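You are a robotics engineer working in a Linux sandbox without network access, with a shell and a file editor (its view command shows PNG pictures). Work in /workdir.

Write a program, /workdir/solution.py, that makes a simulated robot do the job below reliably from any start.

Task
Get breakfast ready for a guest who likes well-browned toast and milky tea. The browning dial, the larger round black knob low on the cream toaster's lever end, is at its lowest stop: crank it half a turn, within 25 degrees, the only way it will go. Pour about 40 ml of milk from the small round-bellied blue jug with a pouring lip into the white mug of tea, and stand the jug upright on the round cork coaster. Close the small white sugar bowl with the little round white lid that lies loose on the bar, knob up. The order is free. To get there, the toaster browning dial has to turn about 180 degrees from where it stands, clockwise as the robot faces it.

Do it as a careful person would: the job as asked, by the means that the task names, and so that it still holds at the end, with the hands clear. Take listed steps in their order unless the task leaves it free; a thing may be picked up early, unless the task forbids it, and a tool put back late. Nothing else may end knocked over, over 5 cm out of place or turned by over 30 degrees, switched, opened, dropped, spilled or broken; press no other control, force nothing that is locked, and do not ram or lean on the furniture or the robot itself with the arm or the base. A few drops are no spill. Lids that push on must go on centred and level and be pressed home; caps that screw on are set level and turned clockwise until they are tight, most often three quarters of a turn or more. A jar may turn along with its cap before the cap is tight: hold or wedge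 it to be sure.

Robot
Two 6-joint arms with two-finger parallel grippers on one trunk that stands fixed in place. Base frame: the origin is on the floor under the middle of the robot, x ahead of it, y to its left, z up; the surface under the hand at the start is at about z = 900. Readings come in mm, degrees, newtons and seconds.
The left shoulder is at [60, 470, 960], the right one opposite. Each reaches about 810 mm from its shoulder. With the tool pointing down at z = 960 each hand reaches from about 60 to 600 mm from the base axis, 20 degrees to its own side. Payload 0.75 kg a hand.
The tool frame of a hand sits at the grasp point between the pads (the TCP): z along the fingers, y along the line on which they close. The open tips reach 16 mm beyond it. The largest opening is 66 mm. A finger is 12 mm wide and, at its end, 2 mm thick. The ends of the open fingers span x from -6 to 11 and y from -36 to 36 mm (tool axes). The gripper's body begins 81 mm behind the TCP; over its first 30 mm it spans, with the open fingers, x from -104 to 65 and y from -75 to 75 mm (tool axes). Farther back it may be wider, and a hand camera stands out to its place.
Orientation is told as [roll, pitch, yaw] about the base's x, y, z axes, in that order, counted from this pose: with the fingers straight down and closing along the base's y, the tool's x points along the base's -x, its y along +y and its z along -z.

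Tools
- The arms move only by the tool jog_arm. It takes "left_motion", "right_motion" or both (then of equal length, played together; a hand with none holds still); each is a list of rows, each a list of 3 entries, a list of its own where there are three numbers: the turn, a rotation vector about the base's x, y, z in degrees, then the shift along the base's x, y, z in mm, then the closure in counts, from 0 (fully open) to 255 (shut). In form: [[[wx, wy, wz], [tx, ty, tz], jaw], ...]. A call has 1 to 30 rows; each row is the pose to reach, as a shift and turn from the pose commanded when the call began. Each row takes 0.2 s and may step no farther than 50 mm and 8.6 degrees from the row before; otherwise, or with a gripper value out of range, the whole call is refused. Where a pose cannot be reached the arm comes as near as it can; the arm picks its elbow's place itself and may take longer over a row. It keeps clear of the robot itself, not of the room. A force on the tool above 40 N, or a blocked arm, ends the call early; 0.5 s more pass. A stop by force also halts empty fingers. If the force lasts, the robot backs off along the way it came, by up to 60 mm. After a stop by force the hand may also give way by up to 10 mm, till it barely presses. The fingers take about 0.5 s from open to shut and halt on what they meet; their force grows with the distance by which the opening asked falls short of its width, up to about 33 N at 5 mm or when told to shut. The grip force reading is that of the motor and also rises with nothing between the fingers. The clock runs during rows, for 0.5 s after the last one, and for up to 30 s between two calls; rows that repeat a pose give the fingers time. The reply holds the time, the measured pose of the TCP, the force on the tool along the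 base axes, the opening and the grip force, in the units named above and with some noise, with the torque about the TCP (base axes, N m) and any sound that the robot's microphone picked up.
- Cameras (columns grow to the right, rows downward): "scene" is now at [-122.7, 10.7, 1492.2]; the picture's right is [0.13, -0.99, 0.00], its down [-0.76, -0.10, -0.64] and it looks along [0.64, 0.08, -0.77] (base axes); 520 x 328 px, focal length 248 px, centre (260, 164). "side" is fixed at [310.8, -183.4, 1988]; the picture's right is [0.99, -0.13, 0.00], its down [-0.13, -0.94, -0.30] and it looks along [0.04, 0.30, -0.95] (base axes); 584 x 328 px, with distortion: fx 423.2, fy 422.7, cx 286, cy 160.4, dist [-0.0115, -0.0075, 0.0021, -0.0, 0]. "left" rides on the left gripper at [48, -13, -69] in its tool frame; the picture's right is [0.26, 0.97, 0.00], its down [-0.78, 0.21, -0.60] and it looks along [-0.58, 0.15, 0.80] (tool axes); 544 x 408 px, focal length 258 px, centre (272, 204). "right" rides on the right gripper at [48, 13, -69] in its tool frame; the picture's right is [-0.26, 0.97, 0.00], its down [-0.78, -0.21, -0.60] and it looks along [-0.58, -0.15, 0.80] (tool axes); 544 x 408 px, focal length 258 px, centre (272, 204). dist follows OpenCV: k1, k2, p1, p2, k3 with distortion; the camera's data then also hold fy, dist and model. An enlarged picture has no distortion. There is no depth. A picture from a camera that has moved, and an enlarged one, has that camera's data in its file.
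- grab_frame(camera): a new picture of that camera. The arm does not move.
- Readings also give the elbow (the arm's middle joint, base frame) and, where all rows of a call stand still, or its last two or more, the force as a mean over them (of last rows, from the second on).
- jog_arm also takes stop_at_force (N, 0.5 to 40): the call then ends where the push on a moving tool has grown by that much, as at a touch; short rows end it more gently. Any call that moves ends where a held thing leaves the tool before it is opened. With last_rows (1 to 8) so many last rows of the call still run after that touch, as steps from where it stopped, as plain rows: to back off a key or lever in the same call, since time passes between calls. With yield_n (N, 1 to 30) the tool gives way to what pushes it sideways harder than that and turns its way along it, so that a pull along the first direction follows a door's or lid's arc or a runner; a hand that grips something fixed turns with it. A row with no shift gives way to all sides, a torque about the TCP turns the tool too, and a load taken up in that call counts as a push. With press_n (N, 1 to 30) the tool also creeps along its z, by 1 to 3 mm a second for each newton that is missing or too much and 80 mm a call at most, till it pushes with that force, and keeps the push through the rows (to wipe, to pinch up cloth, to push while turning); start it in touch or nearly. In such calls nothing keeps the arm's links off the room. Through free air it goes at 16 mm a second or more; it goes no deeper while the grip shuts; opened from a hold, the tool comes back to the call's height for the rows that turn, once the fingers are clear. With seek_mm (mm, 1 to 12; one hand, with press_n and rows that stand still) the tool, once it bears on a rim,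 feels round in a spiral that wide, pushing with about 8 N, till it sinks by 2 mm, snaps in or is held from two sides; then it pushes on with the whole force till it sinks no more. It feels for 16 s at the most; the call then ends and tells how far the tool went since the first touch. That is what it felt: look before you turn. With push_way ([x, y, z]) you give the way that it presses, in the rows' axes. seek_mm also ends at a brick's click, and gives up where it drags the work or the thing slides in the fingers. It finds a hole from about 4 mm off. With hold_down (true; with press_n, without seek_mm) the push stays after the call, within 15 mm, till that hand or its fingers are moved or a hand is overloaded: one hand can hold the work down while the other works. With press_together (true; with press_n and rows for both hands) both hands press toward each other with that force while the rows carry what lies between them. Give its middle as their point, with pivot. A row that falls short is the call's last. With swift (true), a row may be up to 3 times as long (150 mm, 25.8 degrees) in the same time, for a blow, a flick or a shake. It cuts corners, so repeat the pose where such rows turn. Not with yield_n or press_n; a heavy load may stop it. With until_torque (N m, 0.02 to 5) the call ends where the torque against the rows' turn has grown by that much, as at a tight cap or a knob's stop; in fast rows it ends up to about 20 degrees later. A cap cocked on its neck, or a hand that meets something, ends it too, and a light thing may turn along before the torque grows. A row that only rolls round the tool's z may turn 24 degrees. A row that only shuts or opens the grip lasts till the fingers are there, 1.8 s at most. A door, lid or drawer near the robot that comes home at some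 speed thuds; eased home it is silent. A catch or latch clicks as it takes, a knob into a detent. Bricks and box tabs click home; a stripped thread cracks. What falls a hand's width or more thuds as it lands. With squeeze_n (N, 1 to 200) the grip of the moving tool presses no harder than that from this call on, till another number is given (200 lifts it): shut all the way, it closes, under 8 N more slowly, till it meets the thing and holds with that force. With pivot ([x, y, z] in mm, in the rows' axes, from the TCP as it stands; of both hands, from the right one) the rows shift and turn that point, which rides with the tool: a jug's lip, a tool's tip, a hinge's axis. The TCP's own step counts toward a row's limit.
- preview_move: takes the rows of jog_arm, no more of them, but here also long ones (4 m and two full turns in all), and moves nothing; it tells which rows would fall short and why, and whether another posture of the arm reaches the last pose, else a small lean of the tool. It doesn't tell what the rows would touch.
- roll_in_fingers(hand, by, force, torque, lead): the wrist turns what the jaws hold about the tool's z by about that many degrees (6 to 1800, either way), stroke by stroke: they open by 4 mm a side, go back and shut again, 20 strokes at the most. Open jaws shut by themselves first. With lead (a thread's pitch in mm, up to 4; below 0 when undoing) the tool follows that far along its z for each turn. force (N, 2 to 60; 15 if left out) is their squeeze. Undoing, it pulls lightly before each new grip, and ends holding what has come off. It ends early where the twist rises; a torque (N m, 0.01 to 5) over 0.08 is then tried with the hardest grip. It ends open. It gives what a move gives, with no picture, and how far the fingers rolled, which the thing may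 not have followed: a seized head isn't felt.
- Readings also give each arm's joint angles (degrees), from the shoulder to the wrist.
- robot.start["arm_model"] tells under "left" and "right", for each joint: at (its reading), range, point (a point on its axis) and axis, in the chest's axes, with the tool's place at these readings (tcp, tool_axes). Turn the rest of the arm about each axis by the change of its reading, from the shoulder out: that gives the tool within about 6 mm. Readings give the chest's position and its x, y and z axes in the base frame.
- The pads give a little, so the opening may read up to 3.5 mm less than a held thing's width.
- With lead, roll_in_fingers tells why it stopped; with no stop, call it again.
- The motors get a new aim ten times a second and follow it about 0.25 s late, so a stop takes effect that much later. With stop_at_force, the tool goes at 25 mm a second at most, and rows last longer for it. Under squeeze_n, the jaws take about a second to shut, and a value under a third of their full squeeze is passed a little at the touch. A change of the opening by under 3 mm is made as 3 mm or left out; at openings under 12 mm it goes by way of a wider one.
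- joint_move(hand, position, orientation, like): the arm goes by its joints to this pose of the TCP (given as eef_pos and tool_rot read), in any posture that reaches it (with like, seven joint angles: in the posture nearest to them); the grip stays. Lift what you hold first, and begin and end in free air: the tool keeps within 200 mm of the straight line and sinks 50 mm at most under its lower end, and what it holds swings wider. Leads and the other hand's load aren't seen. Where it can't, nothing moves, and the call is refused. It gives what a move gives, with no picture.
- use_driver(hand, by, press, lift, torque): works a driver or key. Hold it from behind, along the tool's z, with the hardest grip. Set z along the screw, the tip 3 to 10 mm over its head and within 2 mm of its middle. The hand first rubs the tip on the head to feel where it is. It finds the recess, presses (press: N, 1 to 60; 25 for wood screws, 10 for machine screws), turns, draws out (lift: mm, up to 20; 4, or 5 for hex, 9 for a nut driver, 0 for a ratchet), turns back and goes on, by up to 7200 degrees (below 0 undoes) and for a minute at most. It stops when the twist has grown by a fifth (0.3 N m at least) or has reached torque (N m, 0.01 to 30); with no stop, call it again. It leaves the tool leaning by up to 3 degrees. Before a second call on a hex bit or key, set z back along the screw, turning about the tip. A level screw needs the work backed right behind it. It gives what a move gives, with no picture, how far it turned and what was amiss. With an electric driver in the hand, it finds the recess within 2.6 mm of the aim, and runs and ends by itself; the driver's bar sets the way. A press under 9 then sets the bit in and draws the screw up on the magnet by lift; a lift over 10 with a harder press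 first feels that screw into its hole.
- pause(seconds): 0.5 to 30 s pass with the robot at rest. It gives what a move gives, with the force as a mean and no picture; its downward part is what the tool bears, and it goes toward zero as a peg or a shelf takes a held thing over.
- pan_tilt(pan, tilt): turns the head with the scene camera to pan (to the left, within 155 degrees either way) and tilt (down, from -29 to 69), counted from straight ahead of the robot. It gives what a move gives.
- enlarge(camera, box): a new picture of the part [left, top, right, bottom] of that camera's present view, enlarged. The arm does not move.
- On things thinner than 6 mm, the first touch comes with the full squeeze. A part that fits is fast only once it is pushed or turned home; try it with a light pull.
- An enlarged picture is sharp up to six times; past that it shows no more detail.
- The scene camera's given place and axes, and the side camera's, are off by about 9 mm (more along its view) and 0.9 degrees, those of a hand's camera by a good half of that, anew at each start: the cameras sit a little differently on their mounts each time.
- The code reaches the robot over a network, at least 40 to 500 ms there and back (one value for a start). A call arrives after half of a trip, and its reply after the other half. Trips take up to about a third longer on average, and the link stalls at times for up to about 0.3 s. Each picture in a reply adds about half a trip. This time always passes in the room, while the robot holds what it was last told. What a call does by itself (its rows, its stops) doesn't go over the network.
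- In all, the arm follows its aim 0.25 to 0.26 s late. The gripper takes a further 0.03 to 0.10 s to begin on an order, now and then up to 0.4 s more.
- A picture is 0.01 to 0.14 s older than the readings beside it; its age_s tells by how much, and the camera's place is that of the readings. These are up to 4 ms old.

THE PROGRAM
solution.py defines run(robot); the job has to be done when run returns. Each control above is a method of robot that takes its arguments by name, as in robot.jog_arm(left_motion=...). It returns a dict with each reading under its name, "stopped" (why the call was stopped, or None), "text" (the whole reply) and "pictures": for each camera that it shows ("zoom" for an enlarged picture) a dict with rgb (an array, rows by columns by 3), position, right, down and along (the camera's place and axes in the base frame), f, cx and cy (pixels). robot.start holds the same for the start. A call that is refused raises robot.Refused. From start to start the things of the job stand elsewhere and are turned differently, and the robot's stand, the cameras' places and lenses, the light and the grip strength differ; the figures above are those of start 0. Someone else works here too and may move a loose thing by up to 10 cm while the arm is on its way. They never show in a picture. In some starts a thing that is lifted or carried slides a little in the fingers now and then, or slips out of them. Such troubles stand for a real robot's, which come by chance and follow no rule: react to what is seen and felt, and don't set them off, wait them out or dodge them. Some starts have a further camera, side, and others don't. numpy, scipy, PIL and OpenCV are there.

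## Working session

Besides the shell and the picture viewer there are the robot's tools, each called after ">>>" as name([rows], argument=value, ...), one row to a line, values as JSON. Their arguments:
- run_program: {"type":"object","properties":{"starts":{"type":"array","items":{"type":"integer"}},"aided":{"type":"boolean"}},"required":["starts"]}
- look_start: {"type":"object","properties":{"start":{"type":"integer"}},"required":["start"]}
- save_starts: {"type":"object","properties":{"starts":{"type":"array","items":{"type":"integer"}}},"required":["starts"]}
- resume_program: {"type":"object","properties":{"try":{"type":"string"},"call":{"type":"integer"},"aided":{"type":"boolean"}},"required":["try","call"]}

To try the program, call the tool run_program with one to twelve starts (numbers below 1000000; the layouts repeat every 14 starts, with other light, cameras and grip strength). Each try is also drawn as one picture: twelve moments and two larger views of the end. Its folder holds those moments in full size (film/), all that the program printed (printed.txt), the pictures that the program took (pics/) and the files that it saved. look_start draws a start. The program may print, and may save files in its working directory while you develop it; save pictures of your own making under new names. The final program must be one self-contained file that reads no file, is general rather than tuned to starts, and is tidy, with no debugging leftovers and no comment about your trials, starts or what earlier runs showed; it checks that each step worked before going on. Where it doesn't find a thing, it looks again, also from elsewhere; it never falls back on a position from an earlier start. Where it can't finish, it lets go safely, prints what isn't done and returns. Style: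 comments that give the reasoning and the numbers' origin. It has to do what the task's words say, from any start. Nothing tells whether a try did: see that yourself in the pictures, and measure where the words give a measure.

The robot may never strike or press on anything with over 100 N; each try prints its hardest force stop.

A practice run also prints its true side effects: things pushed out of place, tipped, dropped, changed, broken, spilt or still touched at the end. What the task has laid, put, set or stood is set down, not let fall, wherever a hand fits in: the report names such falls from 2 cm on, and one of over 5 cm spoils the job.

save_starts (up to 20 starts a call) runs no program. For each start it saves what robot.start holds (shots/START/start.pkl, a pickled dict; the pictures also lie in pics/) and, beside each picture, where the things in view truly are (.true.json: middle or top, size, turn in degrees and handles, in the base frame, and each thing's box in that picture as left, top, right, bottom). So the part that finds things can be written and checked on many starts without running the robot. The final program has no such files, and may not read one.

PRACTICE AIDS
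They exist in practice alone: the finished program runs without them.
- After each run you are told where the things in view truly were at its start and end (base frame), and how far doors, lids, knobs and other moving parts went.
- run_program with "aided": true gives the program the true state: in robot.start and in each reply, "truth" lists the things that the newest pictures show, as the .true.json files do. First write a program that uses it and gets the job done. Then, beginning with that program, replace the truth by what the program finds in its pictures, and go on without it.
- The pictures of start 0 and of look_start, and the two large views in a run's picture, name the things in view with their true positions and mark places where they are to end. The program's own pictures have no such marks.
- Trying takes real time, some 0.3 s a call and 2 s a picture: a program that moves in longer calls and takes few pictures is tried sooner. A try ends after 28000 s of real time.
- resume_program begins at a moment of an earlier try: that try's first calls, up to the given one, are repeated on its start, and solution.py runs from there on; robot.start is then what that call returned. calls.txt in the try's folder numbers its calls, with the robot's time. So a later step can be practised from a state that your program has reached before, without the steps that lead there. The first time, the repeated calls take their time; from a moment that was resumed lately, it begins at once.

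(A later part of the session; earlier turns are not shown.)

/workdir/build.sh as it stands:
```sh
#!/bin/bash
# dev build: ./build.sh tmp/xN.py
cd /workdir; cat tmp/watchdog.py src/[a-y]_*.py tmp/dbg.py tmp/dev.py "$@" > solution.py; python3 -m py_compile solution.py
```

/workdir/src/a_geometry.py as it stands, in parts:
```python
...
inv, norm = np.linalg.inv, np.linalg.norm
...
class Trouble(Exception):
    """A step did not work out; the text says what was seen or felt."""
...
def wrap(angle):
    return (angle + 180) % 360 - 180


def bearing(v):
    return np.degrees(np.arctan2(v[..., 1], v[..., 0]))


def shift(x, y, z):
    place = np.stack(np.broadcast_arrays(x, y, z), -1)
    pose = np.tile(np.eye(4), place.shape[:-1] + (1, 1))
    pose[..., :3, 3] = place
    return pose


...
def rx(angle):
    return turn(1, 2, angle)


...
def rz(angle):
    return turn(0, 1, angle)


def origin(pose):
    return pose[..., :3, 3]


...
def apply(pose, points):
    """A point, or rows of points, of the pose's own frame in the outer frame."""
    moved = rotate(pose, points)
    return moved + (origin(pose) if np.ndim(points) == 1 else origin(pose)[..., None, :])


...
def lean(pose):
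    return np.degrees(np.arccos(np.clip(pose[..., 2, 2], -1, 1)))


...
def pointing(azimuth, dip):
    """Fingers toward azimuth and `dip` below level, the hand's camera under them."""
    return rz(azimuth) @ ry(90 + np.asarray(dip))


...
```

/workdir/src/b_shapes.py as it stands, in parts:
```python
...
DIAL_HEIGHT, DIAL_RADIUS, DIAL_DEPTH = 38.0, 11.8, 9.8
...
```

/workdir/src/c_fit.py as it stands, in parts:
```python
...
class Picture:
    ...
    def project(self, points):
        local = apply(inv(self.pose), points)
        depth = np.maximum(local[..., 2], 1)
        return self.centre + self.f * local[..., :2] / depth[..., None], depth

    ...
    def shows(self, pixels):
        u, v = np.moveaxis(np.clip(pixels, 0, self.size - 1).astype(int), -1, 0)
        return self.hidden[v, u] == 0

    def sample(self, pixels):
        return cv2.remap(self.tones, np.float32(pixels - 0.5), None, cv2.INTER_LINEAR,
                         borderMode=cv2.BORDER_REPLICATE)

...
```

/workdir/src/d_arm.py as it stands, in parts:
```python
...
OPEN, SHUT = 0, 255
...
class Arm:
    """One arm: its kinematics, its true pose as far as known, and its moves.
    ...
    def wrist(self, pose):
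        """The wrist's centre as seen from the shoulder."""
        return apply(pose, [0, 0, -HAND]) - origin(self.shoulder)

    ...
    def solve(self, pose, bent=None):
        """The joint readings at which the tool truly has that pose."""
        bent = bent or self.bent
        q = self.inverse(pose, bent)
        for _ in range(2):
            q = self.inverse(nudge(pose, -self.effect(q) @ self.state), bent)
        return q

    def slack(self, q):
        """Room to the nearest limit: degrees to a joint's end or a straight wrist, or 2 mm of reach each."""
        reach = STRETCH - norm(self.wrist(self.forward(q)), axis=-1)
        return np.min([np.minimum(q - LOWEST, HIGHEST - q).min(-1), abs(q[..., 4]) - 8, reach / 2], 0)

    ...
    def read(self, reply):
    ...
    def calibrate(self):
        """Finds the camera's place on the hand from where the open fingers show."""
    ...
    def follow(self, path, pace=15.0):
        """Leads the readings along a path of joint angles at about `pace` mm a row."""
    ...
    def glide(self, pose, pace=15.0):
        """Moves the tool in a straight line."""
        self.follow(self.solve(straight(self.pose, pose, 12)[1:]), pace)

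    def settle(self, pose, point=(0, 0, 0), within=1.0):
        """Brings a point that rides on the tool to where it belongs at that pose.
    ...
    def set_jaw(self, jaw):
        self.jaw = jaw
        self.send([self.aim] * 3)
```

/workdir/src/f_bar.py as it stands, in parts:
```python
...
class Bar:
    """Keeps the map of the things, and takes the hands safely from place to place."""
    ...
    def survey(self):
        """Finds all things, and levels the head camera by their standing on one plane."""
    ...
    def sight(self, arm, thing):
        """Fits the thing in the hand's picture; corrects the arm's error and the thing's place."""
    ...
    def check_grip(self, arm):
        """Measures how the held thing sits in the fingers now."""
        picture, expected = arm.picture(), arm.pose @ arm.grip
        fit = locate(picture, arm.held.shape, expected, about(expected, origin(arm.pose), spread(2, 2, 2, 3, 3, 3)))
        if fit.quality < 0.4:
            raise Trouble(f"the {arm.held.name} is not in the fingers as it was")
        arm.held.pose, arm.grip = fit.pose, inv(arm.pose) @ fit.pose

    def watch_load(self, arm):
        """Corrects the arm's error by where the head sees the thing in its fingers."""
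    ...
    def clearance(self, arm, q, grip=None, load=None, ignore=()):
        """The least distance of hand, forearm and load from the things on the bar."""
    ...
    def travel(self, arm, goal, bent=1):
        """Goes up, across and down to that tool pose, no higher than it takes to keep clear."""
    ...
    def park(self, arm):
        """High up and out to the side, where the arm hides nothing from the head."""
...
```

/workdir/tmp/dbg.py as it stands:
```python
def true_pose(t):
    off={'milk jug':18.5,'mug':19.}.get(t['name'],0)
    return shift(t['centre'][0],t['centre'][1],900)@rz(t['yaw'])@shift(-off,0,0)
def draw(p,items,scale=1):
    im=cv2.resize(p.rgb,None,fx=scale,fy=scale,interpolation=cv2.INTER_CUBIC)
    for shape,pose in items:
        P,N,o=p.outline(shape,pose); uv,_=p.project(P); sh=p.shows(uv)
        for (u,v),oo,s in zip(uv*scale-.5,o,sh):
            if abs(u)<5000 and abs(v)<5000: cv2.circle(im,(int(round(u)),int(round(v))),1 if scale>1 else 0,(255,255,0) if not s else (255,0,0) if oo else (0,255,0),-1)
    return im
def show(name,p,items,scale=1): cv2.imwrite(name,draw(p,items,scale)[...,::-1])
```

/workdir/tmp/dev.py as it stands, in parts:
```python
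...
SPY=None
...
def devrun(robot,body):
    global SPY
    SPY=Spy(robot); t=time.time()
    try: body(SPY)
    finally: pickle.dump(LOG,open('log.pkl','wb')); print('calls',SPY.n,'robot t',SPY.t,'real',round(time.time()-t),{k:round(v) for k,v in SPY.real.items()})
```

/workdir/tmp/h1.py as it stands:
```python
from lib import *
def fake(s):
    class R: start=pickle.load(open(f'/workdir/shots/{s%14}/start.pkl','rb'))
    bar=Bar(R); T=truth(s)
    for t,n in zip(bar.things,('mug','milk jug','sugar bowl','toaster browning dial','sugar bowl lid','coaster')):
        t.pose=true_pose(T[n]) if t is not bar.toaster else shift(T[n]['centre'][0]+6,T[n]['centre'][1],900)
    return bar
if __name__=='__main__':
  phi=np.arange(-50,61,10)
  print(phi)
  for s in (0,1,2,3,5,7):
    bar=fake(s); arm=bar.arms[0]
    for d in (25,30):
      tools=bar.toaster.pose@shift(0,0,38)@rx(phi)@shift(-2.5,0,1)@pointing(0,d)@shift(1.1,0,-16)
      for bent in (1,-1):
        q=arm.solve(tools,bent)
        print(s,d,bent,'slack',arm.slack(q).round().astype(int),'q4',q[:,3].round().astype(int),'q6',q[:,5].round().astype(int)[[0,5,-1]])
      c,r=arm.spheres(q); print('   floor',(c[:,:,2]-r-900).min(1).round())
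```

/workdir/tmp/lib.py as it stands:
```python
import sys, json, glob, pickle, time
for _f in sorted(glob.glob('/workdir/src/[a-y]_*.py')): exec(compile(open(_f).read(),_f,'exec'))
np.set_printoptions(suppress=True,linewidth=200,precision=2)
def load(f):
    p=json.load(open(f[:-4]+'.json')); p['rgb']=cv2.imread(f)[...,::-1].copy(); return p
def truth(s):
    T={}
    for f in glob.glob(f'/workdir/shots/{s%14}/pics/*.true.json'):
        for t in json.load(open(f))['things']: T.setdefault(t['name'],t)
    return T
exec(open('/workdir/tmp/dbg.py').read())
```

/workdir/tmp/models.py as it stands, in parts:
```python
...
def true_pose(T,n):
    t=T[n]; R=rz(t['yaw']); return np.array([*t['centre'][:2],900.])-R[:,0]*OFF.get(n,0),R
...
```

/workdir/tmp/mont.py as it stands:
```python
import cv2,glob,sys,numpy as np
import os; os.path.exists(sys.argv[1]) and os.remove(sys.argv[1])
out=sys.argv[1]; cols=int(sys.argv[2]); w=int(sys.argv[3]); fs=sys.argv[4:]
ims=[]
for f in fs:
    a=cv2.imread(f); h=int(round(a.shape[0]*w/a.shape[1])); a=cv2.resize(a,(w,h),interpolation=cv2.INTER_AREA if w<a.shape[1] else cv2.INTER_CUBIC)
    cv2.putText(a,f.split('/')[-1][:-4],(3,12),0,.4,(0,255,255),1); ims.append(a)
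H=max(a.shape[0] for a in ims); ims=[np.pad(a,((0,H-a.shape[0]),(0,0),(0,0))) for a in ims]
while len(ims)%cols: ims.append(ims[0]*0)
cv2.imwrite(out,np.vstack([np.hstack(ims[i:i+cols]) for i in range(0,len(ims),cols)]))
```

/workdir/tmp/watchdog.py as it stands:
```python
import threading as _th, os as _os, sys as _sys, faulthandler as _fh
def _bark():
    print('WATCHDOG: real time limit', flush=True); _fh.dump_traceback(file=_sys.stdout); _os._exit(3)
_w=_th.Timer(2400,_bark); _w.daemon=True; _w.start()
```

```bash
cd /workdir && cat > src/h_dial.py <<'E'
# -------------------------------------------------------------------- dial

class Dial:
    """Turns the browning dial in strokes, and reads its white mark after each.

    The dial is only 38 mm above the bar, too low for a level hand. So the fingers
    dip by 30 degrees, the most at which the hand stays clear of the toaster's
    lever, and the hand swings on a cone about the dial's axis.
    """

    GOAL, NEAR_ENOUGH = 180, 8  # the task allows 25
    DIP, GAP = 30, 2.0  # gap: from the fingers' upper corners to the toaster
    AJAR = 100  # jaw counts for about 40 mm: 8 mm of room on each side of the dial
    ROLLS = np.arange(-30, 36, 5)  # farther round, the hand comes within 10 mm of the bar

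    def __init__(self, bar):
        self.bar, self.toaster = bar, bar.toaster
        self.mark, self.turned = None, 0.0

    def tool(self, roll, back=0):
        axis = self.toaster.pose @ shift(0, 0, DIAL_HEIGHT) @ rx(roll)
        return axis @ shift(-self.GAP, 0, 1) @ pointing(0, self.DIP) @ shift(1.1, 0, -16 - back)

    def plan(self):
        """The longest free stroke: its length, first roll, arm and bend of the wrist."""
        strokes = []
        for arm in self.bar.arms:
            for bent in (-1, 1):
                q = arm.solve(np.stack([self.tool(self.ROLLS, back) for back in (0, 35, 70)]), bent)
                ease = np.minimum(arm.slack(q), self.bar.clearance(arm, q, ignore=[self.toaster])).min(0)
                strokes += [(self.ROLLS[j] - self.ROLLS[i], ease[i:j + 1].min(), self.ROLLS[i], arm, bent)
                            for j in range(len(ease)) for i in range(j) if ease[i:j + 1].min() > 7]
        if not strokes:
            raise Trouble("there is no room for a hand at the dial")
        length, _, first, arm, bent = max(strokes, key=lambda stroke: min(stroke[0], 65) + stroke[1])
        return length, first, arm, bent

    def read_mark(self, picture):
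        """Follows the white line that runs from 3 to 10 mm out on the dial's face."""
        angles = np.arange(0, 360, 2)
        face = self.toaster.pose @ shift(-DIAL_DEPTH, 0, DIAL_HEIGHT)
        pixels, _ = picture.project(apply(face @ rx(angles), [(0, 0, r) for r in np.arange(4.5, 9)]))
        light = np.sort(picture.sample(pixels)[..., 0] - 9 * ~picture.shows(pixels), 1)[:, 1:-1].mean(1)
        light = np.maximum(light - np.median(light), 0)
        if light.max() < 0.3:  # white on black gives 1 or more
            raise Trouble("the dial's mark is not to be seen")
        off = wrap(angles - angles[light.argmax()])
        mark = angles[light.argmax()] + np.average(off, weights=light ** 2 * (abs(off) < 25))
        if self.mark is not None:
            self.turned += wrap(mark - self.mark)
        self.mark = mark

    def align(self, arm, roll, back):
        arm.settle(self.tool(roll, back))
        picture = self.bar.sight(arm, self.toaster)
        if not picture:
            raise Trouble("the dial is not in front of the hand")
        return picture

    def do(self):
        length, first, arm, bent = self.plan()
        self.bar.travel(arm, self.tool(first, 70), bent)
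        arm.set_jaw(self.AJAR)
        self.align(arm, first, 70)
        arm.glide(self.tool(first, 25))
        self.read_mark(self.align(arm, first, 25))
        roll = first
        for _ in range(12):
            rest = self.GOAL - self.turned
            if abs(rest) < self.NEAR_ENOUGH:
                break
            stroke = rest / np.ceil(abs(rest) / (length + 2))
            start = first if stroke > 0 else first - stroke
            if roll != start:
                arm.follow(arm.solve(self.tool(np.linspace(roll, start, 12), 12)), 25)
                self.align(arm, start, 12)
            arm.glide(self.tool(start), 6)
            self.align(arm, start, 0)
            arm.settle(self.tool(start), (0, 0, 12))
            arm.set_jaw(SHUT)
            roll = start
            if arm.width > 12:  # else the fingers have missed the dial
                roll = start + stroke
                arm.follow(arm.solve(self.tool(np.linspace(start, roll, 13)[1:])), 18)
            arm.set_jaw(self.AJAR)
            arm.glide(self.tool(roll, 12), 8)
            self.read_mark(self.align(arm, roll, 12))
        arm.glide(self.tool(roll, 70))
        arm.set_jaw(OPEN)
        self.bar.park(arm)
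        if abs(self.GOAL - self.turned) > self.NEAR_ENOUGH:
            raise Trouble(f"the dial has turned {self.turned:.0f} degrees")


E
cat > src/i_lid.py <<'E'
# --------------------------------------------------------------------- lid

class Lid:
    """Takes the lid by its knob and sets it into the sugar bowl."""

    KNOB = 30.5  # height of the knob's widest part
    SEAT = 58.0  # height of the lid's underside when its brim lies on the bowl's rim

    def __init__(self, bar):
        self.bar, self.lid, self.bowl = bar, bar.lid, bar.bowl

    def seat(self):
        return self.bowl.pose @ shift(0, 0, self.SEAT)

    def tool(self, azimuth, dip, back=0):
        """About the lid's origin. The knob lies 7 mm behind the fingers' ends, so these stay above the dome."""
        return shift(0, 0, self.KNOB) @ pointing(azimuth, dip) @ shift(-3, 0, -9 - back)

    def best(self, arm, place, dip, ignore):
        """Ease and azimuth of the best way for that hand to stand over that place."""
        azimuths = np.arange(-180, 180, 10)
        q = arm.solve(np.stack([shift(*place) @ self.tool(azimuths, dip, back) for back in (0, 80)]), 1)
        ease = np.minimum(np.minimum(arm.slack(q), 30), self.bar.clearance(arm, q, ignore=ignore)).min(0)
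        ease = ease - 0.03 * abs(q[0, :, 3]) - 0.03 * abs(q[0, :, 5])
        return ease.max(), azimuths[ease.argmax()]

    def plan(self):
        plans = []
        for arm in self.bar.arms:
            for dip in (70, 60, 80, 50):
                (take, first), (leave, second) = (self.best(arm, origin(pose), dip, [self.lid, self.bowl])
                                                  for pose in (self.lid.pose, self.seat()))
                plans.append((min(take, leave) - 0.1 * abs(dip - 68), arm, dip, first, second))
        ease, *plan = max(plans, key=lambda plan: plan[0])
        if ease < 0:
            raise Trouble("no hand reaches both the lid and the sugar bowl")
        return plan

    def do(self):
        bar, lid, bowl = self.bar, self.lid, self.bowl
        arm, dip, first, second = self.plan()
        at_lid = lambda back: shift(*origin(lid.pose)) @ self.tool(first, dip, back)
        bar.travel(arm, at_lid(80))
        for back in (35, 0):
            if not bar.sight(arm, lid):
                raise Trouble("the lid is not where it was")
            arm.glide(at_lid(back), 12)
            arm.settle(at_lid(back), (0, 0, 9))
        if not bar.sight(arm, lid):
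            raise Trouble("the lid is not between the fingers")
        arm.settle(at_lid(0), (0, 0, 9))
        arm.set_jaw(SHUT)
        if not 12 < arm.width < 24:
            raise Trouble(f"the fingers closed to {arm.width} mm, not on the lid's knob")
        arm.held, arm.grip = lid, inv(arm.pose) @ lid.pose
        arm.glide(shift(0, 0, 25) @ arm.pose, 8)
        bar.check_grip(arm)

        def over_bowl(height, short=0):
            place = shift(*origin(self.seat())) @ rz(second) @ shift(-short, 0, height)
            grip = inv(arm.grip)
            return place @ rz(-bearing(grip[:3, 1]) + 90) @ grip

        bar.travel(arm, over_bowl(60))
        for height in (25, 12):
            bar.check_grip(arm)
            if not bar.sight(arm, bowl):
                print('no bowl')
            bar.watch_load(arm)
            arm.glide(over_bowl(height), 8)
            arm.settle(over_bowl(height), origin(arm.grip))
        bar.check_grip(arm)
        bar.sight(arm, bowl)
        arm.settle(over_bowl(12), origin(arm.grip))
        arm.glide(over_bowl(-2), 4)
        bar.check_grip(arm)
        print('seated at', origin(arm.pose @ arm.grip) - origin(self.seat()), lean(arm.pose @ arm.grip))
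        arm.set_jaw(OPEN)
        lid.pose, arm.held = self.seat(), None
        arm.glide(arm.pose @ shift(0, 0, -50), 10)
        bar.sight(arm, lid)
        bar.park(arm)


E
cat > tmp/x2.py <<'E'
_rm=Dial.read_mark
def rm(self,p): _rm(self,p); print(SPY.n,'mark',round(self.mark),'turned',round(self.turned))
Dial.read_mark=rm
_sj=Arm.set_jaw
def sj(self,j): _sj(self,j); print(SPY.n,'jaw',j,self.width,self.force)
Arm.set_jaw=sj
def body(robot):
    bar=Bar(robot)
    for arm in bar.arms: print(arm.calibrate(),end=' '); bar.park(arm)
    robot.pan_tilt(pan=0,tilt=42); bar.survey()
    d=Dial(bar); p=d.plan(); print(p[0],p[1],p[2].side,p[3])
    try: d.do()
    except Trouble as t: print(t)
    l=Lid(bar); p=l.plan(); print(p[0].side,p[1:])
    try: l.do()
    except Trouble as t: print(t)
def run(robot): devrun(robot,body)
E
cat > tmp/h2.py <<'E'
from h1 import *
for s in range(14):
    bar=fake(s)
    try: p=Dial(bar).plan(); o=(p[0],p[1],p[2].side,p[3])
    except Trouble as t: o=t
    j=bar.jug.pose; bar.jug.pose=bar.coaster.pose@shift(0,0,6)@rz(90)
    try: p=Dial(bar).plan(); o2=(p[0],p[1],p[2].side,p[3])
    except Trouble as t: o2=t
    bar.jug.pose=j
    try: p=Lid(bar).plan(); o3=(p[0].side,*p[1:])
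    except Trouble as t: o3=t
    print(s,*[[str(x) for x in a] if isinstance(a,tuple) else a for a in (o,o2,o3)])
E
cd tmp && python3 h2.py; cd ..; ./build.sh tmp/x2.py
```

```text
0 ['15', '-5', 'left', '-1'] ['20', '15', 'left', '-1'] ['right', '60', '40', '60']
1 ['5', '-15', 'left', '-1'] ['10', '25', 'left', '1'] ['right', '70', '20', '40']
2 ['65', '-30', 'left', '-1'] ['25', '10', 'left', '-1'] ['right', '70', '20', '40']
3 ['55', '-30', 'left', '-1'] ['60', '-25', 'left', '-1'] ['right', '60', '20', '50']
4 ['65', '-30', 'left', '-1'] ['20', '15', 'left', '-1'] ['right', '70', '10', '20']
5 ['45', '-10', 'left', '-1'] ['40', '-5', 'left', '-1'] ['right', '60', '30', '50']
6 ['25', '-5', 'left', '-1'] ['30', '5', 'left', '-1'] ['right', '70', '30', '50']
7 ['45', '-10', 'left', '-1'] there is no room for a hand at the dial ['right', '70', '30', '50']
8 ['65', '-30', 'left', '-1'] ['35', '-30', 'left', '-1'] ['right', '70', '20', '30']
9 ['65', '-30', 'left', '-1'] ['20', '-15', 'left', '-1'] ['right', '70', '20', '60']
10 ['65', '-30', 'left', '-1'] ['60', '-25', 'left', '-1'] ['right', '70', '40', '50']
11 ['35', '-30', 'left', '-1'] there is no room for a hand at the dial ['right', '70', '10', '40']
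12 there is no room for a hand at the dial ['40', '-30', 'left', '-1'] ['right', '70', '20', '50']
13 ['65', '-30', 'left', '-1'] there is no room for a hand at the dial ['right', '70', '20', '40']
```

```bash
cd /workdir/tmp && cat > h3.py <<'E'
from h1 import *
for s in (0,1,6,11,13,2):
  for moved in (0,1):
    bar=fake(s); d=Dial(bar); arm=bar.arms[0]
    if moved: bar.jug.pose=bar.coaster.pose@shift(0,0,6)@rz(180)
    for back in (0,12,70):
        q=arm.solve(d.tool(d.ROLLS,back),-1)
        print(s,moved,back,'clear',bar.clearance(arm,q,ignore=[bar.toaster]).round().astype(int),'slack',arm.slack(q).round().astype(int))
E
python3 h3.py
```

```text
0 0 0 clear [13 17 19 20 21 23 24 23 21 20 19 12  3 -5] slack [10  8  6  5  6  8 11 14 17 20 24 27 31 34]
0 0 12 clear [18 23 25 26 27 29 30 29 27 26 22 13  4 -4] slack [10  8  6  5  6  8 11 14 18 21 25 28 32 35]
0 0 70 clear [41 44 46 48 46 37 29 21 14  7  2  0  0 -5] slack [ 9  5  3  3  6  9 13 17 21 25 29 32 36 40]
0 1 0 clear [-24 -19 -15 -10  -5   0   5  10  16  20  19  17  13   8] slack [10  8  6  5  6  8 11 14 17 20 24 27 31 34]
0 1 12 clear [-20 -16 -13  -9  -5  -1   4  10  15  21  25  23  18  13] slack [10  8  6  5  6  8 11 14 18 21 25 28 32 35]
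0 1 70 clear [-29 -25 -21 -16 -10  -5   0   3   5   8  11  14  17  20] slack [ 9  5  3  3  6  9 13 17 21 25 29 32 36 40]
1 0 0 clear [ 13  17  19  20  21  21  20  17  10   3  -4 -11 -18 -24] slack [ 4  4  5  8 11 14 17 21 24 28 31 34 37 36]
1 0 12 clear [ 18  23  25  23  18  14  10   8   7   4  -2  -8 -14 -19] slack [ 4  4  6  8 11 14 18 21 25 28 32 35 38 37]
1 0 70 clear [ 33  27  22  16  11   6   2  -2  -7 -14 -20 -25 -32 -31] slack [ 5  5  7 10 14 17 21 25 29 32 36 39 43 44]
1 1 0 clear [-8  0  8 16 21 23 24 23 21 20 19 17 13  8] slack [ 4  4  5  8 11 14 17 21 24 28 31 34 37 36]
1 1 12 clear [-9 -1  8 16 17 19 22 25 27 26 25 23 18 13] slack [ 4  4  6  8 11 14 18 21 25 28 32 35 38 37]
1 1 70 clear [-38 -29 -20 -12  -4   3  10  18  26  32  38  44  43  36] slack [ 5  5  7 10 14 17 21 25 29 32 36 39 43 44]
6 0 0 clear [13 17 19 20 21 23 24 23 21 20 19 17 13  8] slack [10  8  6  5  6  8 11 14 17 20 24 27 31 34]
6 0 12 clear [18 23 25 26 27 29 30 29 27 26 25 23 18 13] slack [10  8  6  5  6  8 11 14 18 21 25 28 32 35]
6 0 70 clear [42 44 47 49 51 53 43 34 25 16  9  5  2 -1] slack [ 9  5  3  3  6  9 13 17 21 25 29 32 36 40]
6 1 0 clear [-11  -8  -4  -1   1   4   6   9  13  16  19  17  13   8] slack [10  8  6  5  6  8 11 14 17 20 24 27 31 34]
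6 1 12 clear [-7 -5 -3  0  3  6  9 12 14 18 22 23 18 13] slack [10  8  6  5  6  8 11 14 18 21 25 28 32 35]
6 1 70 clear [-12  -9  -6  -4  -1   1   5   8  12  15  17  19  21  23] slack [ 9  5  3  3  6  9 13 17 21 25 29 32 36 40]
11 0 0 clear [11 12 13 14 15 17 18 19 20 19 17 15 13  8] slack [11 12 13 16 19 22 25 28 32 35 38 39 38 37]
11 0 12 clear [16 17 19 20 21 23 23 18 14 11  8  6  4  3] slack [11 12 14 16 19 22 26 29 32 36 39 41 39 38]
11 0 70 clear [ 37  43  46  47  40  34  25  15   5  -5 -14 -23 -29 -32] slack [13 14 16 19 23 26 30 33 37 41 44 47 46 43]
11 1 0 clear [-45 -42 -40 -36 -31 -26 -21 -16 -10  -8  -9  -9  -7  -4] slack [11 12 13 16 19 22 25 28 32 35 38 39 38 37]
11 1 12 clear [-40 -37 -34 -32 -31 -28 -23 -17 -12  -8  -7  -6  -4  -3] slack [11 12 14 16 19 22 26 29 32 36 39 41 39 38]
11 1 70 clear [-31 -28 -26 -28 -30 -31 -31 -27 -23 -20 -18 -17 -16 -17] slack [13 14 16 19 23 26 30 33 37 41 44 47 46 43]
13 0 0 clear [13 17 19 20 21 23 24 23 21 20 19 17 13  8] slack [14 14 14 16 18 21 24 27 30 34 37 40 43 46]
13 0 12 clear [18 23 25 26 27 29 30 29 27 26 25 23 18 13] slack [14 14 15 16 19 22 25 28 31 34 38 41 44 47]
13 0 70 clear [41 44 46 48 50 51 53 51 50 48 46 44 41 36] slack [13 14 16 19 22 25 29 33 36 40 44 47 47 44]
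13 1 0 clear [-23 -21 -19 -16 -15 -13 -12 -11  -9  -7  -4   0  -4  -7] slack [14 14 14 16 18 21 24 27 30 34 37 40 43 46]
13 1 12 clear [-20 -16 -13 -11 -11  -9  -7  -8  -7  -6  -3   0  -2  -4] slack [14 14 15 16 19 22 25 28 31 34 38 41 44 47]
13 1 70 clear [-31 -28 -26 -26 -26 -26 -26 -25 -23 -22 -20 -18 -15 -13] slack [13 14 16 19 22 25 29 33 36 40 44 47 47 44]
2 0 0 clear [13 17 19 20 21 23 24 23 21 20 19 17 13  8] slack [18 19 21 24 26 30 33 36 39 42 40 39 37 36]
2 0 12 clear [18 23 25 26 27 29 30 29 27 26 25 23 18 13] slack [19 20 22 24 27 30 34 37 40 43 42 40 38 37]
2 0 70 clear [41 44 46 48 50 52 53 54 56 54 52 49 43 36] slack [21 23 26 28 32 35 39 42 46 48 45 41 38 35]
2 1 0 clear [-14 -12 -10 -11 -10  -9  -8  -5  -2   1   5   9  13   8] slack [18 19 21 24 26 30 33 36 39 42 40 39 37 36]
2 1 12 clear [-18 -14 -16 -17 -16 -15 -13 -10  -6  -2   2   7  12  13] slack [19 20 22 24 27 30 34 37 40 43 42 40 38 37]
2 1 70 clear [-22 -20 -20 -22 -20 -17 -15 -12  -9  -6  -3  -1   2   5] slack [21 23 26 28 32 35 39 42 46 48 45 41 38 35]
```

```bash
cd /workdir && python3 - <<'E'
import re
s=open('src/h_dial.py').read()
a=s.index("    def tool("); b=s.index("    def read_mark")
s=s[:a]+'''    def tool(self, roll, back=0):
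        """The way back rises steeply, to lift the wrist over what stands behind it."""
        axis = self.toaster.pose @ shift(0, 0, DIAL_HEIGHT) @ rx(roll)
        return axis @ shift(-self.GAP - 0.7 * back, 0, 1 + 0.7 * back) @ pointing(0, self.DIP) @ shift(1.1, 0, -16)

    def plan(self):
        """The best free stroke: its first and last roll, the roll to come and go at, the arm and its wrist's bend."""
        plans = []
        for arm in self.bar.arms:
            for bent in (-1, 1):
                q = arm.solve(np.stack([self.tool(self.ROLLS, back) for back in (0, 10, 35, 70)]), bent)
                ease = np.minimum(arm.slack(q) + 3, self.bar.clearance(arm, q, ignore=[self.toaster]))
                for i, j in zip(*np.triu_indices(len(self.ROLLS), 3)):
                    entry = i + ease[:, i:j + 1].min(0).argmax()
                    least = min(ease[:2, i:j + 1].min(), ease[:, entry].min())
                    strokes = np.ceil(self.GOAL / (self.ROLLS[j] - self.ROLLS[i]))
                    if least > 7:
                        plans.append((min(least, 16) - 3 * strokes, *self.ROLLS[[i, j, entry]], arm, bent))
        if not plans:
            raise Trouble("there is no room for a hand at the dial")
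        return max(plans, key=lambda plan: plan[0])[1:]

'''+s[b:]
a=s.index("    def do(")
s=s[:a]+'''    def swing(self, arm, start, end, back, pace):
        if abs(end - start) > 1:
            arm.follow(arm.solve(self.tool(np.linspace(start, end, 13)[1:], back)), pace)

    def do(self):
        first, last, entry, arm, bent = self.plan()
        self.bar.travel(arm, self.tool(entry, 70), bent)
        arm.set_jaw(self.AJAR)
        for back in (30, 10):
            picture = self.look(arm)
            arm.glide(self.tool(entry, back), 10)
        self.read_mark(self.look(arm))
        roll = entry
        for _ in range(16):
            rest = self.GOAL - self.turned
            if abs(rest) < self.NEAR_ENOUGH:
                break
            stroke = rest / np.ceil(abs(rest) / (last - first + 3))
            start = (first + last - stroke) / 2
            self.swing(arm, roll, start, 10, 25)
            self.look(arm)
            arm.glide(self.tool(start), 5)
            self.look(arm)
            arm.settle(self.tool(start), (0, 0, 12))
            arm.set_jaw(SHUT)
            roll = start + stroke * (arm.width > 12)  # narrower, the fingers have missed the dial
            self.swing(arm, start, roll, 0, 18)
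            arm.set_jaw(self.AJAR)
            arm.glide(self.tool(roll, 10), 8)
            self.read_mark(self.look(arm))
        self.swing(arm, roll, entry, 10, 25)
        arm.glide(self.tool(entry, 70))
        arm.set_jaw(OPEN)
        self.bar.park(arm)
        if abs(self.GOAL - self.turned) > self.NEAR_ENOUGH:
            raise Trouble(f"the dial has turned {self.turned:.0f} degrees")


'''
s=s.replace('''    def align(self, arm, roll, back):
        arm.settle(self.tool(roll, back))
''','''    def look(self, arm):
''')
open('src/h_dial.py','w').write(s)
E
sed -i 's/o=(p\[0\],p\[1\],p\[2\].side,p\[3\])/o=(*p[:3],p[3].side,p[4])/; s/o2=(p\[0\],p\[1\],p\[2\].side,p\[3\])/o2=(*p[:3],p[3].side,p[4])/' tmp/h2.py; sed -i 's/print(p\[0\],p\[1\],p\[2\].side,p\[3\])/print(p[:3],p[3].side,p[4])/' tmp/x2.py
cd tmp && python3 h2.py; cd ..; ./build.sh tmp/x2.py
```

```text
0 ['-30', '15', '15', 'left', '-1'] ['5', '35', '20', 'left', '-1'] ['right', '60', '40', '60']
1 ['-20', '10', '-5', 'left', '-1'] ['5', '35', '20', 'left', '1'] ['right', '70', '20', '40']
2 ['-25', '20', '0', 'left', '-1'] ['5', '35', '15', 'left', '-1'] ['right', '70', '20', '40']
3 ['-30', '15', '0', 'left', '-1'] ['-20', '25', '0', 'left', '-1'] ['right', '60', '20', '50']
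4 ['-25', '20', '0', 'left', '-1'] ['15', '35', '25', 'left', '-1'] ['right', '70', '10', '20']
5 ['-30', '30', '10', 'left', '-1'] ['-10', '35', '10', 'left', '-1'] ['right', '60', '30', '50']
6 ['-30', '30', '15', 'left', '-1'] ['5', '35', '20', 'left', '-1'] ['right', '70', '30', '50']
7 ['-30', '30', '10', 'left', '-1'] ['-30', '-15', '-30', 'left', '-1'] ['right', '70', '30', '50']
8 ['-25', '20', '0', 'left', '-1'] ['-25', '20', '0', 'left', '-1'] ['right', '70', '20', '30']
9 ['-25', '20', '0', 'left', '-1'] ['-15', '5', '-5', 'left', '-1'] ['right', '70', '20', '60']
10 ['-25', '20', '0', 'left', '-1'] ['-20', '25', '0', 'left', '-1'] ['right', '70', '40', '50']
11 ['-30', '15', '0', 'left', '-1'] there is no room for a hand at the dial ['right', '70', '10', '40']
12 there is no room for a hand at the dial ['-30', '15', '0', 'left', '-1'] ['right', '70', '20', '50']
13 ['-25', '20', '0', 'left', '-1'] there is no room for a hand at the dial ['right', '70', '20', '40']
```

>>> run_program(starts=[2,5])

```text
start 2: the program ran to its end; ended at 186 s after 117 calls; force stops 0; side effects: none; picture: runs/010_start2/film.png
truly, at the start (base frame, mm): sugar bowl lid middle [529.0, -284.0, 918.0], turned 165.0 degrees; sugar bowl middle [339.0, -270.0, 932.0], turned -90.0 degrees; toaster browning dial middle [532.0, 150.0, 938.0], turned to 0.0 degrees (shut 0.0, open 250.0); milk jug middle [361.0, -109.0, 950.0], turned -55.0 degrees; mug middle [579.0, -174.0, 947.0], turned 170.0 degrees; coaster middle [322.0, 200.0, 903.0], turned 148.0 degrees
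truly, at the end (base frame, mm): sugar bowl lid middle [339.0, -269.0, 976.0], turned -174.0 degrees; sugar bowl middle [339.0, -270.0, 932.0], turned -90.0 degrees; toaster browning dial middle [530.0, 153.0, 938.0], turned to 173.0 degrees (shut 0.0, open 250.0); milk jug middle [361.0, -109.0, 950.0], turned -55.0 degrees; mug middle [579.0, -174.0, 947.0], turned 170.0 degrees; coaster middle [322.0, 200.0, 903.0], turned 148.0 degrees; slice of bread middle [389.0, -630.0, 913.0]; side plate middle [390.0, -630.0, 910.0], turned -90.0 degrees
truly, parts that move: toaster browning dial turns from 0 (shut) to 250 (open) degrees: 0 at the start, 0 to 173 on the way, 173 at the end; toaster lever slides from 0 (shut) to 76 (open) mm: -0 at the start, -0 to -0 on the way, -0 at the end; top bar drawer slides from 0 (shut) to 390 (open) mm: 0 at the start, 0 to 0 on the way, 0 at the end; dial turns from 0 (shut) to 355 (open) degrees: 0 at the start, 0 to 0 on the way, 0 at the end; middle bar drawer slides from 0 (shut) to 390 (open) mm: 0 at the start, 0 to 0 on the way, 0 at the end; toaster cancel button slides from 0 (shut) to 2 (open) mm: -0 at the start, -0 to -0 on the way, -0 at the end; kettle switch turns from 0 (shut) to 14 (open) degrees: 0 at the start, 0 to 0 on the way, 0 at the end; kettle lid turns from 0 (shut) to 82 (open) degrees: -0 at the start, -0 to -0 on the way, -0 at the end
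t PANEL q1.00 s0.85 z0.4 [-1.6 -0.6  0.2  0.1  0.1 -0.1]
54 fit PANEL q0.95 s0.70 z0.8 [-0.4 -0.1  0.6  0.1  0.1 -0.1]
56 settle [3.6 1.1 2.8] -> [-0.7  0.3 -0.5] [-0.5 -0.   0.2] calls 2 F [ 7.6 -8.9 -7.5] w 40.0
57 jaw 255 23.0 [ 8.4 -8.4 -2.9]
59 jaw 100 40.0 [-1.1  2.6 -1.4]
61 fit PANEL q0.96 s0.69 z0.7 [ 1.6  2.1 -0.6 -0.1 -0.   0.1]
61 mark 145 turned 147
63 fit PANEL q0.98 s0.86 z0.6 [-1.8 -1.   0.7  0.1  0.  -0.1]
65 fit PANEL q0.95 s0.72 z0.4 [-0.4  0.1 -0.1  0.1  0.1 -0.1]
69 settle [1.9 0.4 2.7] -> [-0.6  0.1  0.6] [ 0.  -0.7  0.4] calls 4 F [ 5.4 -5.3 -7.9] w 40.0
70 jaw 255 23.2 [ 6.4 -5.5 -2.6]
71 ['heard: click']
72 jaw 100 40.2 [-1.5  0.2 -1.3]
74 fit PANEL q0.95 s0.74 z1.0 [ 2.   2.8 -0.9  0.2  0.3  0.4]
74 mark 183 turned 185
77 jaw 0 66.0 [ 9.8 -9.5 -4.9]
right [70, np.int64(20), np.int64(40)]
84 fit LID q0.83 s1.00 z0.8 [ 5.3  1.7  1.5  1.8 -0.3 -1.3]
85 settle [ 0.8 -0.1  2.8] -> [ 0.8 -0.1  2.8] [ 0.2  0.2 -0.1] calls 0 F [0.8 1.9 5.9] w 66.0
86 fit LID q0.80 s1.00 z0.6 [-0.5  1.  -0.7  0.2  0.1 -0.3]
90 settle [ 2.7 -0.1  4.3] -> [-0.3 -0.1  0.3] [-0.5  0.  -0.4] calls 3 F [-4.4 -2.6 -5.6] w 66.0
91 fit LID q0.94 s0.92 z0.4 [ 0.2  0.5 -0.3  0.1  0.1 -0.1]
91 settle [-0.2 -0.2 -0.1] -> [-0.2 -0.2 -0.1] [-0.6 -0.1 -0.2] calls 0 F [-4.4 -2.6 -5.6] w 66.0
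92 jaw 255 18.5 [-4.5 -1.3  0.1]
94 fit LID q0.96 s0.66 z0.7 [-1.2  1.1  0.1  0.4  0.2 -0. ]
96 fit LID q0.78 s0.66 z0.1 [ 0.1 -0.   0.1 -0.  -0.1  0. ]
97 fit BOWL q0.93 s0.06 z0.4 [-2.  -0.8  0.7  0.   0.1  0.1]
no bowl
99 fit LID q0.78 s0.58 z1.1 [ 3.5 -0.4  0.5  0.3  0.8 -0.3]
102 settle [ 1.6 -0.1  1.3] -> [0.6 0.4 0.1] [-0.  -0.   0.1] calls 2 F [ 0.2  2.2 -8. ] w 18.5
103 fit LID q0.75 s0.66 z0.1 [ 0.  -0.1 -0.1 -0.1 -0.1  0. ]
104 fit BOWL q0.95 s0.11 z0.4 [-0.5 -1.4  0.   0.   0.   0. ]
no bowl
106 fit LID q0.91 s0.54 z0.5 [ 1.   0.3  0.1  0.2 -0.1 -0. ]
107 settle [ 0.8 -0.3  1.1] -> [ 0.8 -0.3  1.1] [-0.   0.5 -0.1] calls 0 F [-0.1  0.1  6.1] w 18.5
108 fit LID q0.76 s0.66 z0.1 [ 0.   0.1 -0.1  0.  -0.   0. ]
109 fit BOWL q0.68 s0.11 z0.5 [ 1.4  0.5 -0.1 -0.   0.  -0. ]
109 settle [ 0.7 -0.2  1.4] -> [ 0.7 -0.2  1.4] [ 0.   0.5 -0.1] calls 0 F [-0.1  0.1  6.1] w 18.5
111 fit LID q0.69 s0.67 z0.3 [ 0.3  0.6 -0.3  0.4 -0.1  0. ]
seated at [ 1.6  1.  -1.3] 0.5101962452262229
112 jaw 0 65.5 [1.6 0.6 5.9]
114 fit LID q0.84 s1.00 z0.8 [ 1.3 -1.2 -1.5  0.1  0.1 -0.2]
calls 117 robot t 185.7 real 216 {'grab_frame': 32, 'joint_move': 15, 'pan_tilt': 1, 'enlarge': 18, 'jog_arm': 135}

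start 5: the program ran to its end; ended at 119 s after 82 calls; force stops 0; side effects: none; picture: runs/010_start5/film.png
truly, at the start (base frame, mm): sugar bowl lid middle [470.0, -245.0, 918.0], turned -132.0 degrees; sugar bowl middle [483.0, -42.0, 932.0], turned -87.0 degrees; toaster browning dial middle [532.0, 350.0, 938.0], turned to 0.0 degrees (shut 0.0, open 250.0); milk jug middle [414.0, 157.0, 950.0], turned -90.0 degrees; mug middle [554.0, 123.0, 947.0], turned 148.0 degrees; coaster middle [297.0, 430.0, 903.0], turned -116.0 degrees; slice of bread middle [389.0, -430.0, 913.0]; side plate middle [390.0, -430.0, 910.0], turned -90.0 degrees; tealight middle [560.0, -510.0, 908.0], turned -90.0 degrees; toaster cancel button middle [535.0, 410.0, 938.0], slid to -0.0 (shut 0.0, open 2.0); toaster lever middle [641.0, 380.0, 1026.0], slid to -0.0 (shut 0.0, open 76.0); kitchen scale middle [550.0, -750.0, 909.0], turned -90.0 degrees
truly, at the end (base frame, mm): sugar bowl lid middle [472.0, -170.0, 918.0], turned -124.0 degrees; sugar bowl middle [483.0, -42.0, 932.0], turned -87.0 degrees; toaster browning dial middle [529.0, 352.0, 938.0], turned to 170.9 degrees (shut 0.0, open 250.0); milk jug middle [414.0, 157.0, 950.0], turned -90.0 degrees; mug middle [554.0, 123.0, 947.0], turned 148.0 degrees; coaster middle [297.0, 430.0, 903.0], turned -116.0 degrees; teaspoon middle [615.0, -240.0, 907.0], turned -82.0 degrees; slice of bread middle [389.0, -430.0, 913.0]; side plate middle [390.0, -430.0, 910.0], turned -90.0 degrees; mug middle [730.0, -280.0, 947.0], turned -70.0 degrees; tealight middle [560.0, -510.0, 908.0], turned -90.0 degrees; toaster cancel button middle [534.0, 412.0, 938.0], slid to -0.0 (shut 0.0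, open 2.0); kettle switch middle [783.0, -67.0, 938.0], turned to 0.0 degrees (shut 0.0, open 14.0); toaster lever middle [639.0, 381.0, 1026.0], slid to -0.0 (shut 0.0, open 76.0); toaster middle [670.0, 381.0, 995.0], turned -91.0 degrees
truly, parts that move: toaster browning dial turns from 0 (shut) to 250 (open) degrees: 0 at the start, 0 to 170.9 on the way, 170.9 at the end; toaster cancel button slides from 0 (shut) to 2 (open) mm: -0 at the start, -0 to -0 on the way, -0 at the end; toaster lever slides from 0 (shut) to 76 (open) mm: -0 at the start, -0 to -0 on the way, -0 at the end; kitchen scale tare button slides from 0 (shut) to 2 (open) mm: -0 at the start, -0 to -0 on the way, -0 at the end; top bar drawer slides from 0 (shut) to 390 (open) mm: 0 at the start, 0 to 0 on the way, 0 at the end; dial turns from 0 (shut) to 355 (open) degrees: 0 at the start, 0 to 0 on the way, 0 at the end; middle bar drawer slides from 0 (shut) to 390 (open) mm: 0 at the start, 0 to 0 on the way, 0 at the end; kettle switch turns from 0 (shut) to 14 (open) degrees: 0 at the start, 0 to 0 on the way, 0 at the end
True True (np.int64(-30), np.int64(30), np.int64(5)) left -1
23 jaw 100 40.1 [ 0.3 -2.1  5.3]
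24 fit PANEL q0.89 s1.00 z3.9 [ 40.4 -15.9   3.6   1.7  -0.9  -3.7]
26 fit PANEL q1.00 s0.97 z0.9 [ 1.  -2.9  1.5  0.   0.  -0.2]
28 fit PANEL q0.95 s0.93 z0.5 [ 0.5  0.   0.4  0.  -0.   0.1]
28 mark 0 turned 0
30 fit PANEL q0.98 s0.76 z0.9 [-2.1 -4.  -0.8 -0.   0.3 -0.3]
32 fit PANEL q0.98 s0.69 z0.4 [ 0.1  0.1  0.1  0.2 -0.  -0.1]
33 settle [1.5 0.2 1.5] -> [0.3 0.3 1. ] [-0.1  0.1  0.3] calls 1 F [-10.1   4.2   3.7] w 40.1
34 jaw 255 23.1 [-11.4   2.6   2.5]
35 ['heard: click']
36 jaw 100 40.1 [-0.7  2.6  4.3]
38 fit PANEL q0.98 s0.70 z1.2 [ 2.9  3.4  0.8 -0.3 -0.2 -0.8]
38 mark 46 turned 46
40 fit PANEL q1.00 s0.86 z0.7 [-0.9 -3.  -0.9  0.1  0.3 -0.1]
42 fit PANEL q0.95 s0.71 z0.4 [-0.5  0.4  0.2  0.1  0.  -0. ]
43 settle [1.7 0.6 2. ] -> [ 0.1 -0.1  1.7] [-0.3 -0.1  0.4] calls 1 F [-13.6   3.2   2.3] w 40.1
44 jaw 255 23.1 [-12.6   4.1   2.8]
45 ['heard: click']
46 jaw 100 40.1 [-6.3  5.2  2.3]
48 fit PANEL q0.99 s0.69 z0.9 [ 1.3  2.7  0.1 -0.3 -0.1 -0.3]
48 mark 101 turned 101
50 fit PANEL q1.00 s0.86 z0.7 [-1.1 -2.4 -0.3  0.1  0.2  0. ]
52 fit PANEL q0.95 s0.81 z0.3 [ 0.1  0.4  0.2  0.   0.1 -0. ]
52 settle [0.9 0.2 1.5] -> [0.9 0.2 1.5] [ 0.  -0.   0.2] calls 0 F [-11.1   5.4   1.7] w 40.1
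53 jaw 255 23.5 [-12.8   5.5   2.1]
55 jaw 100 40.5 [-10.1   7.3   2.5]
57 fit PANEL q1.00 s0.70 z0.7 [ 0.5  2.1 -0.2 -0.3 -0.1 -0.4]
57 mark 149 turned 149
59 fit PANEL q1.00 s0.86 z0.5 [-0.7 -1.6 -0.1  0.1  0.2  0. ]
61 fit PANEL q0.95 s0.86 z0.2 [ 0.5  0.1  0.1  0.  -0.  -0. ]
63 settle [2.1 0.7 2. ] -> [ 0.4 -0.5  1. ] [-0.2 -0.2  0.4] calls 2 F [-7.2  2.6  1.2] w 40.5
64 jaw 255 23.5 [-8.6  3.4  2.5]
65 ['heard: click']
66 jaw 100 40.5 [-9.9  6.6  2.3]
68 fit PANEL q0.99 s0.70 z0.7 [-0.6  2.1 -0.2 -0.2 -0.1 -0.3]
68 mark 180 turned 181
71 jaw 0 66.0 [10.9 -3.9 -4.2]
right [60, np.int64(30), np.int64(50)]
78 fit LID q0.75 s1.00 z2.0 [26.4  0.3  8.2  2.7 -1.1 -2.7]
81 settle [1.1 0.5 1.5] -> [ 0.3 -0.3  1.8] [-0.   0.3 -0.3] calls 2 F [-10.6  -5.3  -3. ] w 66.0
82 fit LID q0.09 s1.00 z1.4 [ 2.3 -5.9 -0.1 -0.  -0.1  0.1]
the lid is not where it was
calls 82 robot t 118.3 real 143 {'grab_frame': 17, 'joint_move': 11, 'pan_tilt': 1, 'enlarge': 14, 'jog_arm': 87}
```

```bash
cd /workdir && python3 tmp/mont.py tmp/m.jpg 3 1600 runs/010_start5/fit_024_PANEL.jpg runs/010_start5/fit_028_PANEL.jpg runs/010_start5/fit_068_PANEL.jpg runs/010_start2/fit_097_BOWL.jpg runs/010_start2/fit_109_BOWL.jpg runs/010_start2/fit_114_LID.jpg; cd tmp; python3 - <<'E'
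from lib import *
for run in ('010_start5','010_start2'):
  L=pickle.load(open(f'../runs/{run}/log.pkl','rb'))
  for e in L:
    if e[0]=='fit' and e[1]<22: print(e[1],e[2],origin(e[8]),round(e[9],2))
  print({k:origin(true_pose(v))[:2] for k,v in truth(int(run[9:])).items() if 'yaw' in v})
E
```

```text
10 plain [550.38 111.97 900.71] 0.93
11 plain [405.09 173.9  893.52] 0.81
12 BOWL [472.43 -41.14 896.34] 0.73
13 BOWL [593.37 116.43 898.64] 0.27
14 BOWL [ 758.32 -270.67  898.13] 0.24
15 PANEL [518.07 341.64 898.45] 0.74
16 PANEL [771.16 -34.53 902.44] 0.35
17 PANEL [ 580.63 -278.82  903.16] 0.25
18 LID [ 458.63 -242.35  898.54] 0.87
19 COASTER [292.44 430.47 886.47] 0.91
{'sugar bowl lid': array([ 470., -245.]), 'sugar bowl': array([483., -42.]), 'milk jug': array([414. , 175.5]), 'mug': array([570.11, 112.93]), 'coaster': array([297., 430.]), 'side plate': array([ 390., -430.]), 'tealight': array([ 560., -510.]), 'kitchen scale': array([ 550., -750.])}
10 plain [ 588.51 -190.93  902.11] 0.91
11 plain [ 354.04 -110.04  893.68] 0.81
12 BOWL [ 337.02 -282.7   901.81] 0.88
13 PANEL [540.54 132.94 888.99] 0.99
14 LID [ 528.07 -299.38  896.93] 0.8
15 COASTER [327.1  183.85 888.7 ] 0.61
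16 COASTER [692.77 560.34 899.19] 0.35
17 COASTER [ 281.54 -532.95  905.88] 0.2
{'sugar bowl lid': array([ 529., -284.]), 'sugar bowl': array([ 339., -270.]), 'milk jug': array([350.39, -93.85]), 'mug': array([ 597.71, -177.3 ]), 'coaster': array([322., 200.])}
```

View /workdir/tmp/m.jpg

```text
read_image /workdir/tmp/m.jpg failed: ret.returncode=1, ret.stderr=b'convert: the picture is 4800x2400 pixels; each side may be at most 4096\n'
```

```bash
cd /workdir && cat tmp/mont.py; python3 tmp/mont.py tmp/m.jpg 3 544 runs/010_start5/fit_024_PANEL.jpg runs/010_start5/fit_028_PANEL.jpg runs/010_start5/fit_068_PANEL.jpg runs/010_start2/fit_097_BOWL.jpg runs/010_start2/fit_109_BOWL.jpg runs/010_start2/fit_114_LID.jpg
```

```text
import cv2,glob,sys,numpy as np
import os; os.path.exists(sys.argv[1]) and os.remove(sys.argv[1])
out=sys.argv[1]; cols=int(sys.argv[2]); w=int(sys.argv[3]); fs=sys.argv[4:]
ims=[]
for f in fs:
    a=cv2.imread(f); h=int(round(a.shape[0]*w/a.shape[1])); a=cv2.resize(a,(w,h),interpolation=cv2.INTER_AREA if w<a.shape[1] else cv2.INTER_CUBIC)
    cv2.putText(a,f.split('/')[-1][:-4],(3,12),0,.4,(0,255,255),1); ims.append(a)
H=max(a.shape[0] for a in ims); ims=[np.pad(a,((0,H-a.shape[0]),(0,0),(0,0))) for a in ims]
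while len(ims)%cols: ims.append(ims[0]*0)
cv2.imwrite(out,np.vstack([np.hstack(ims[i:i+cols]) for i in range(0,len(ims),cols)]))
```

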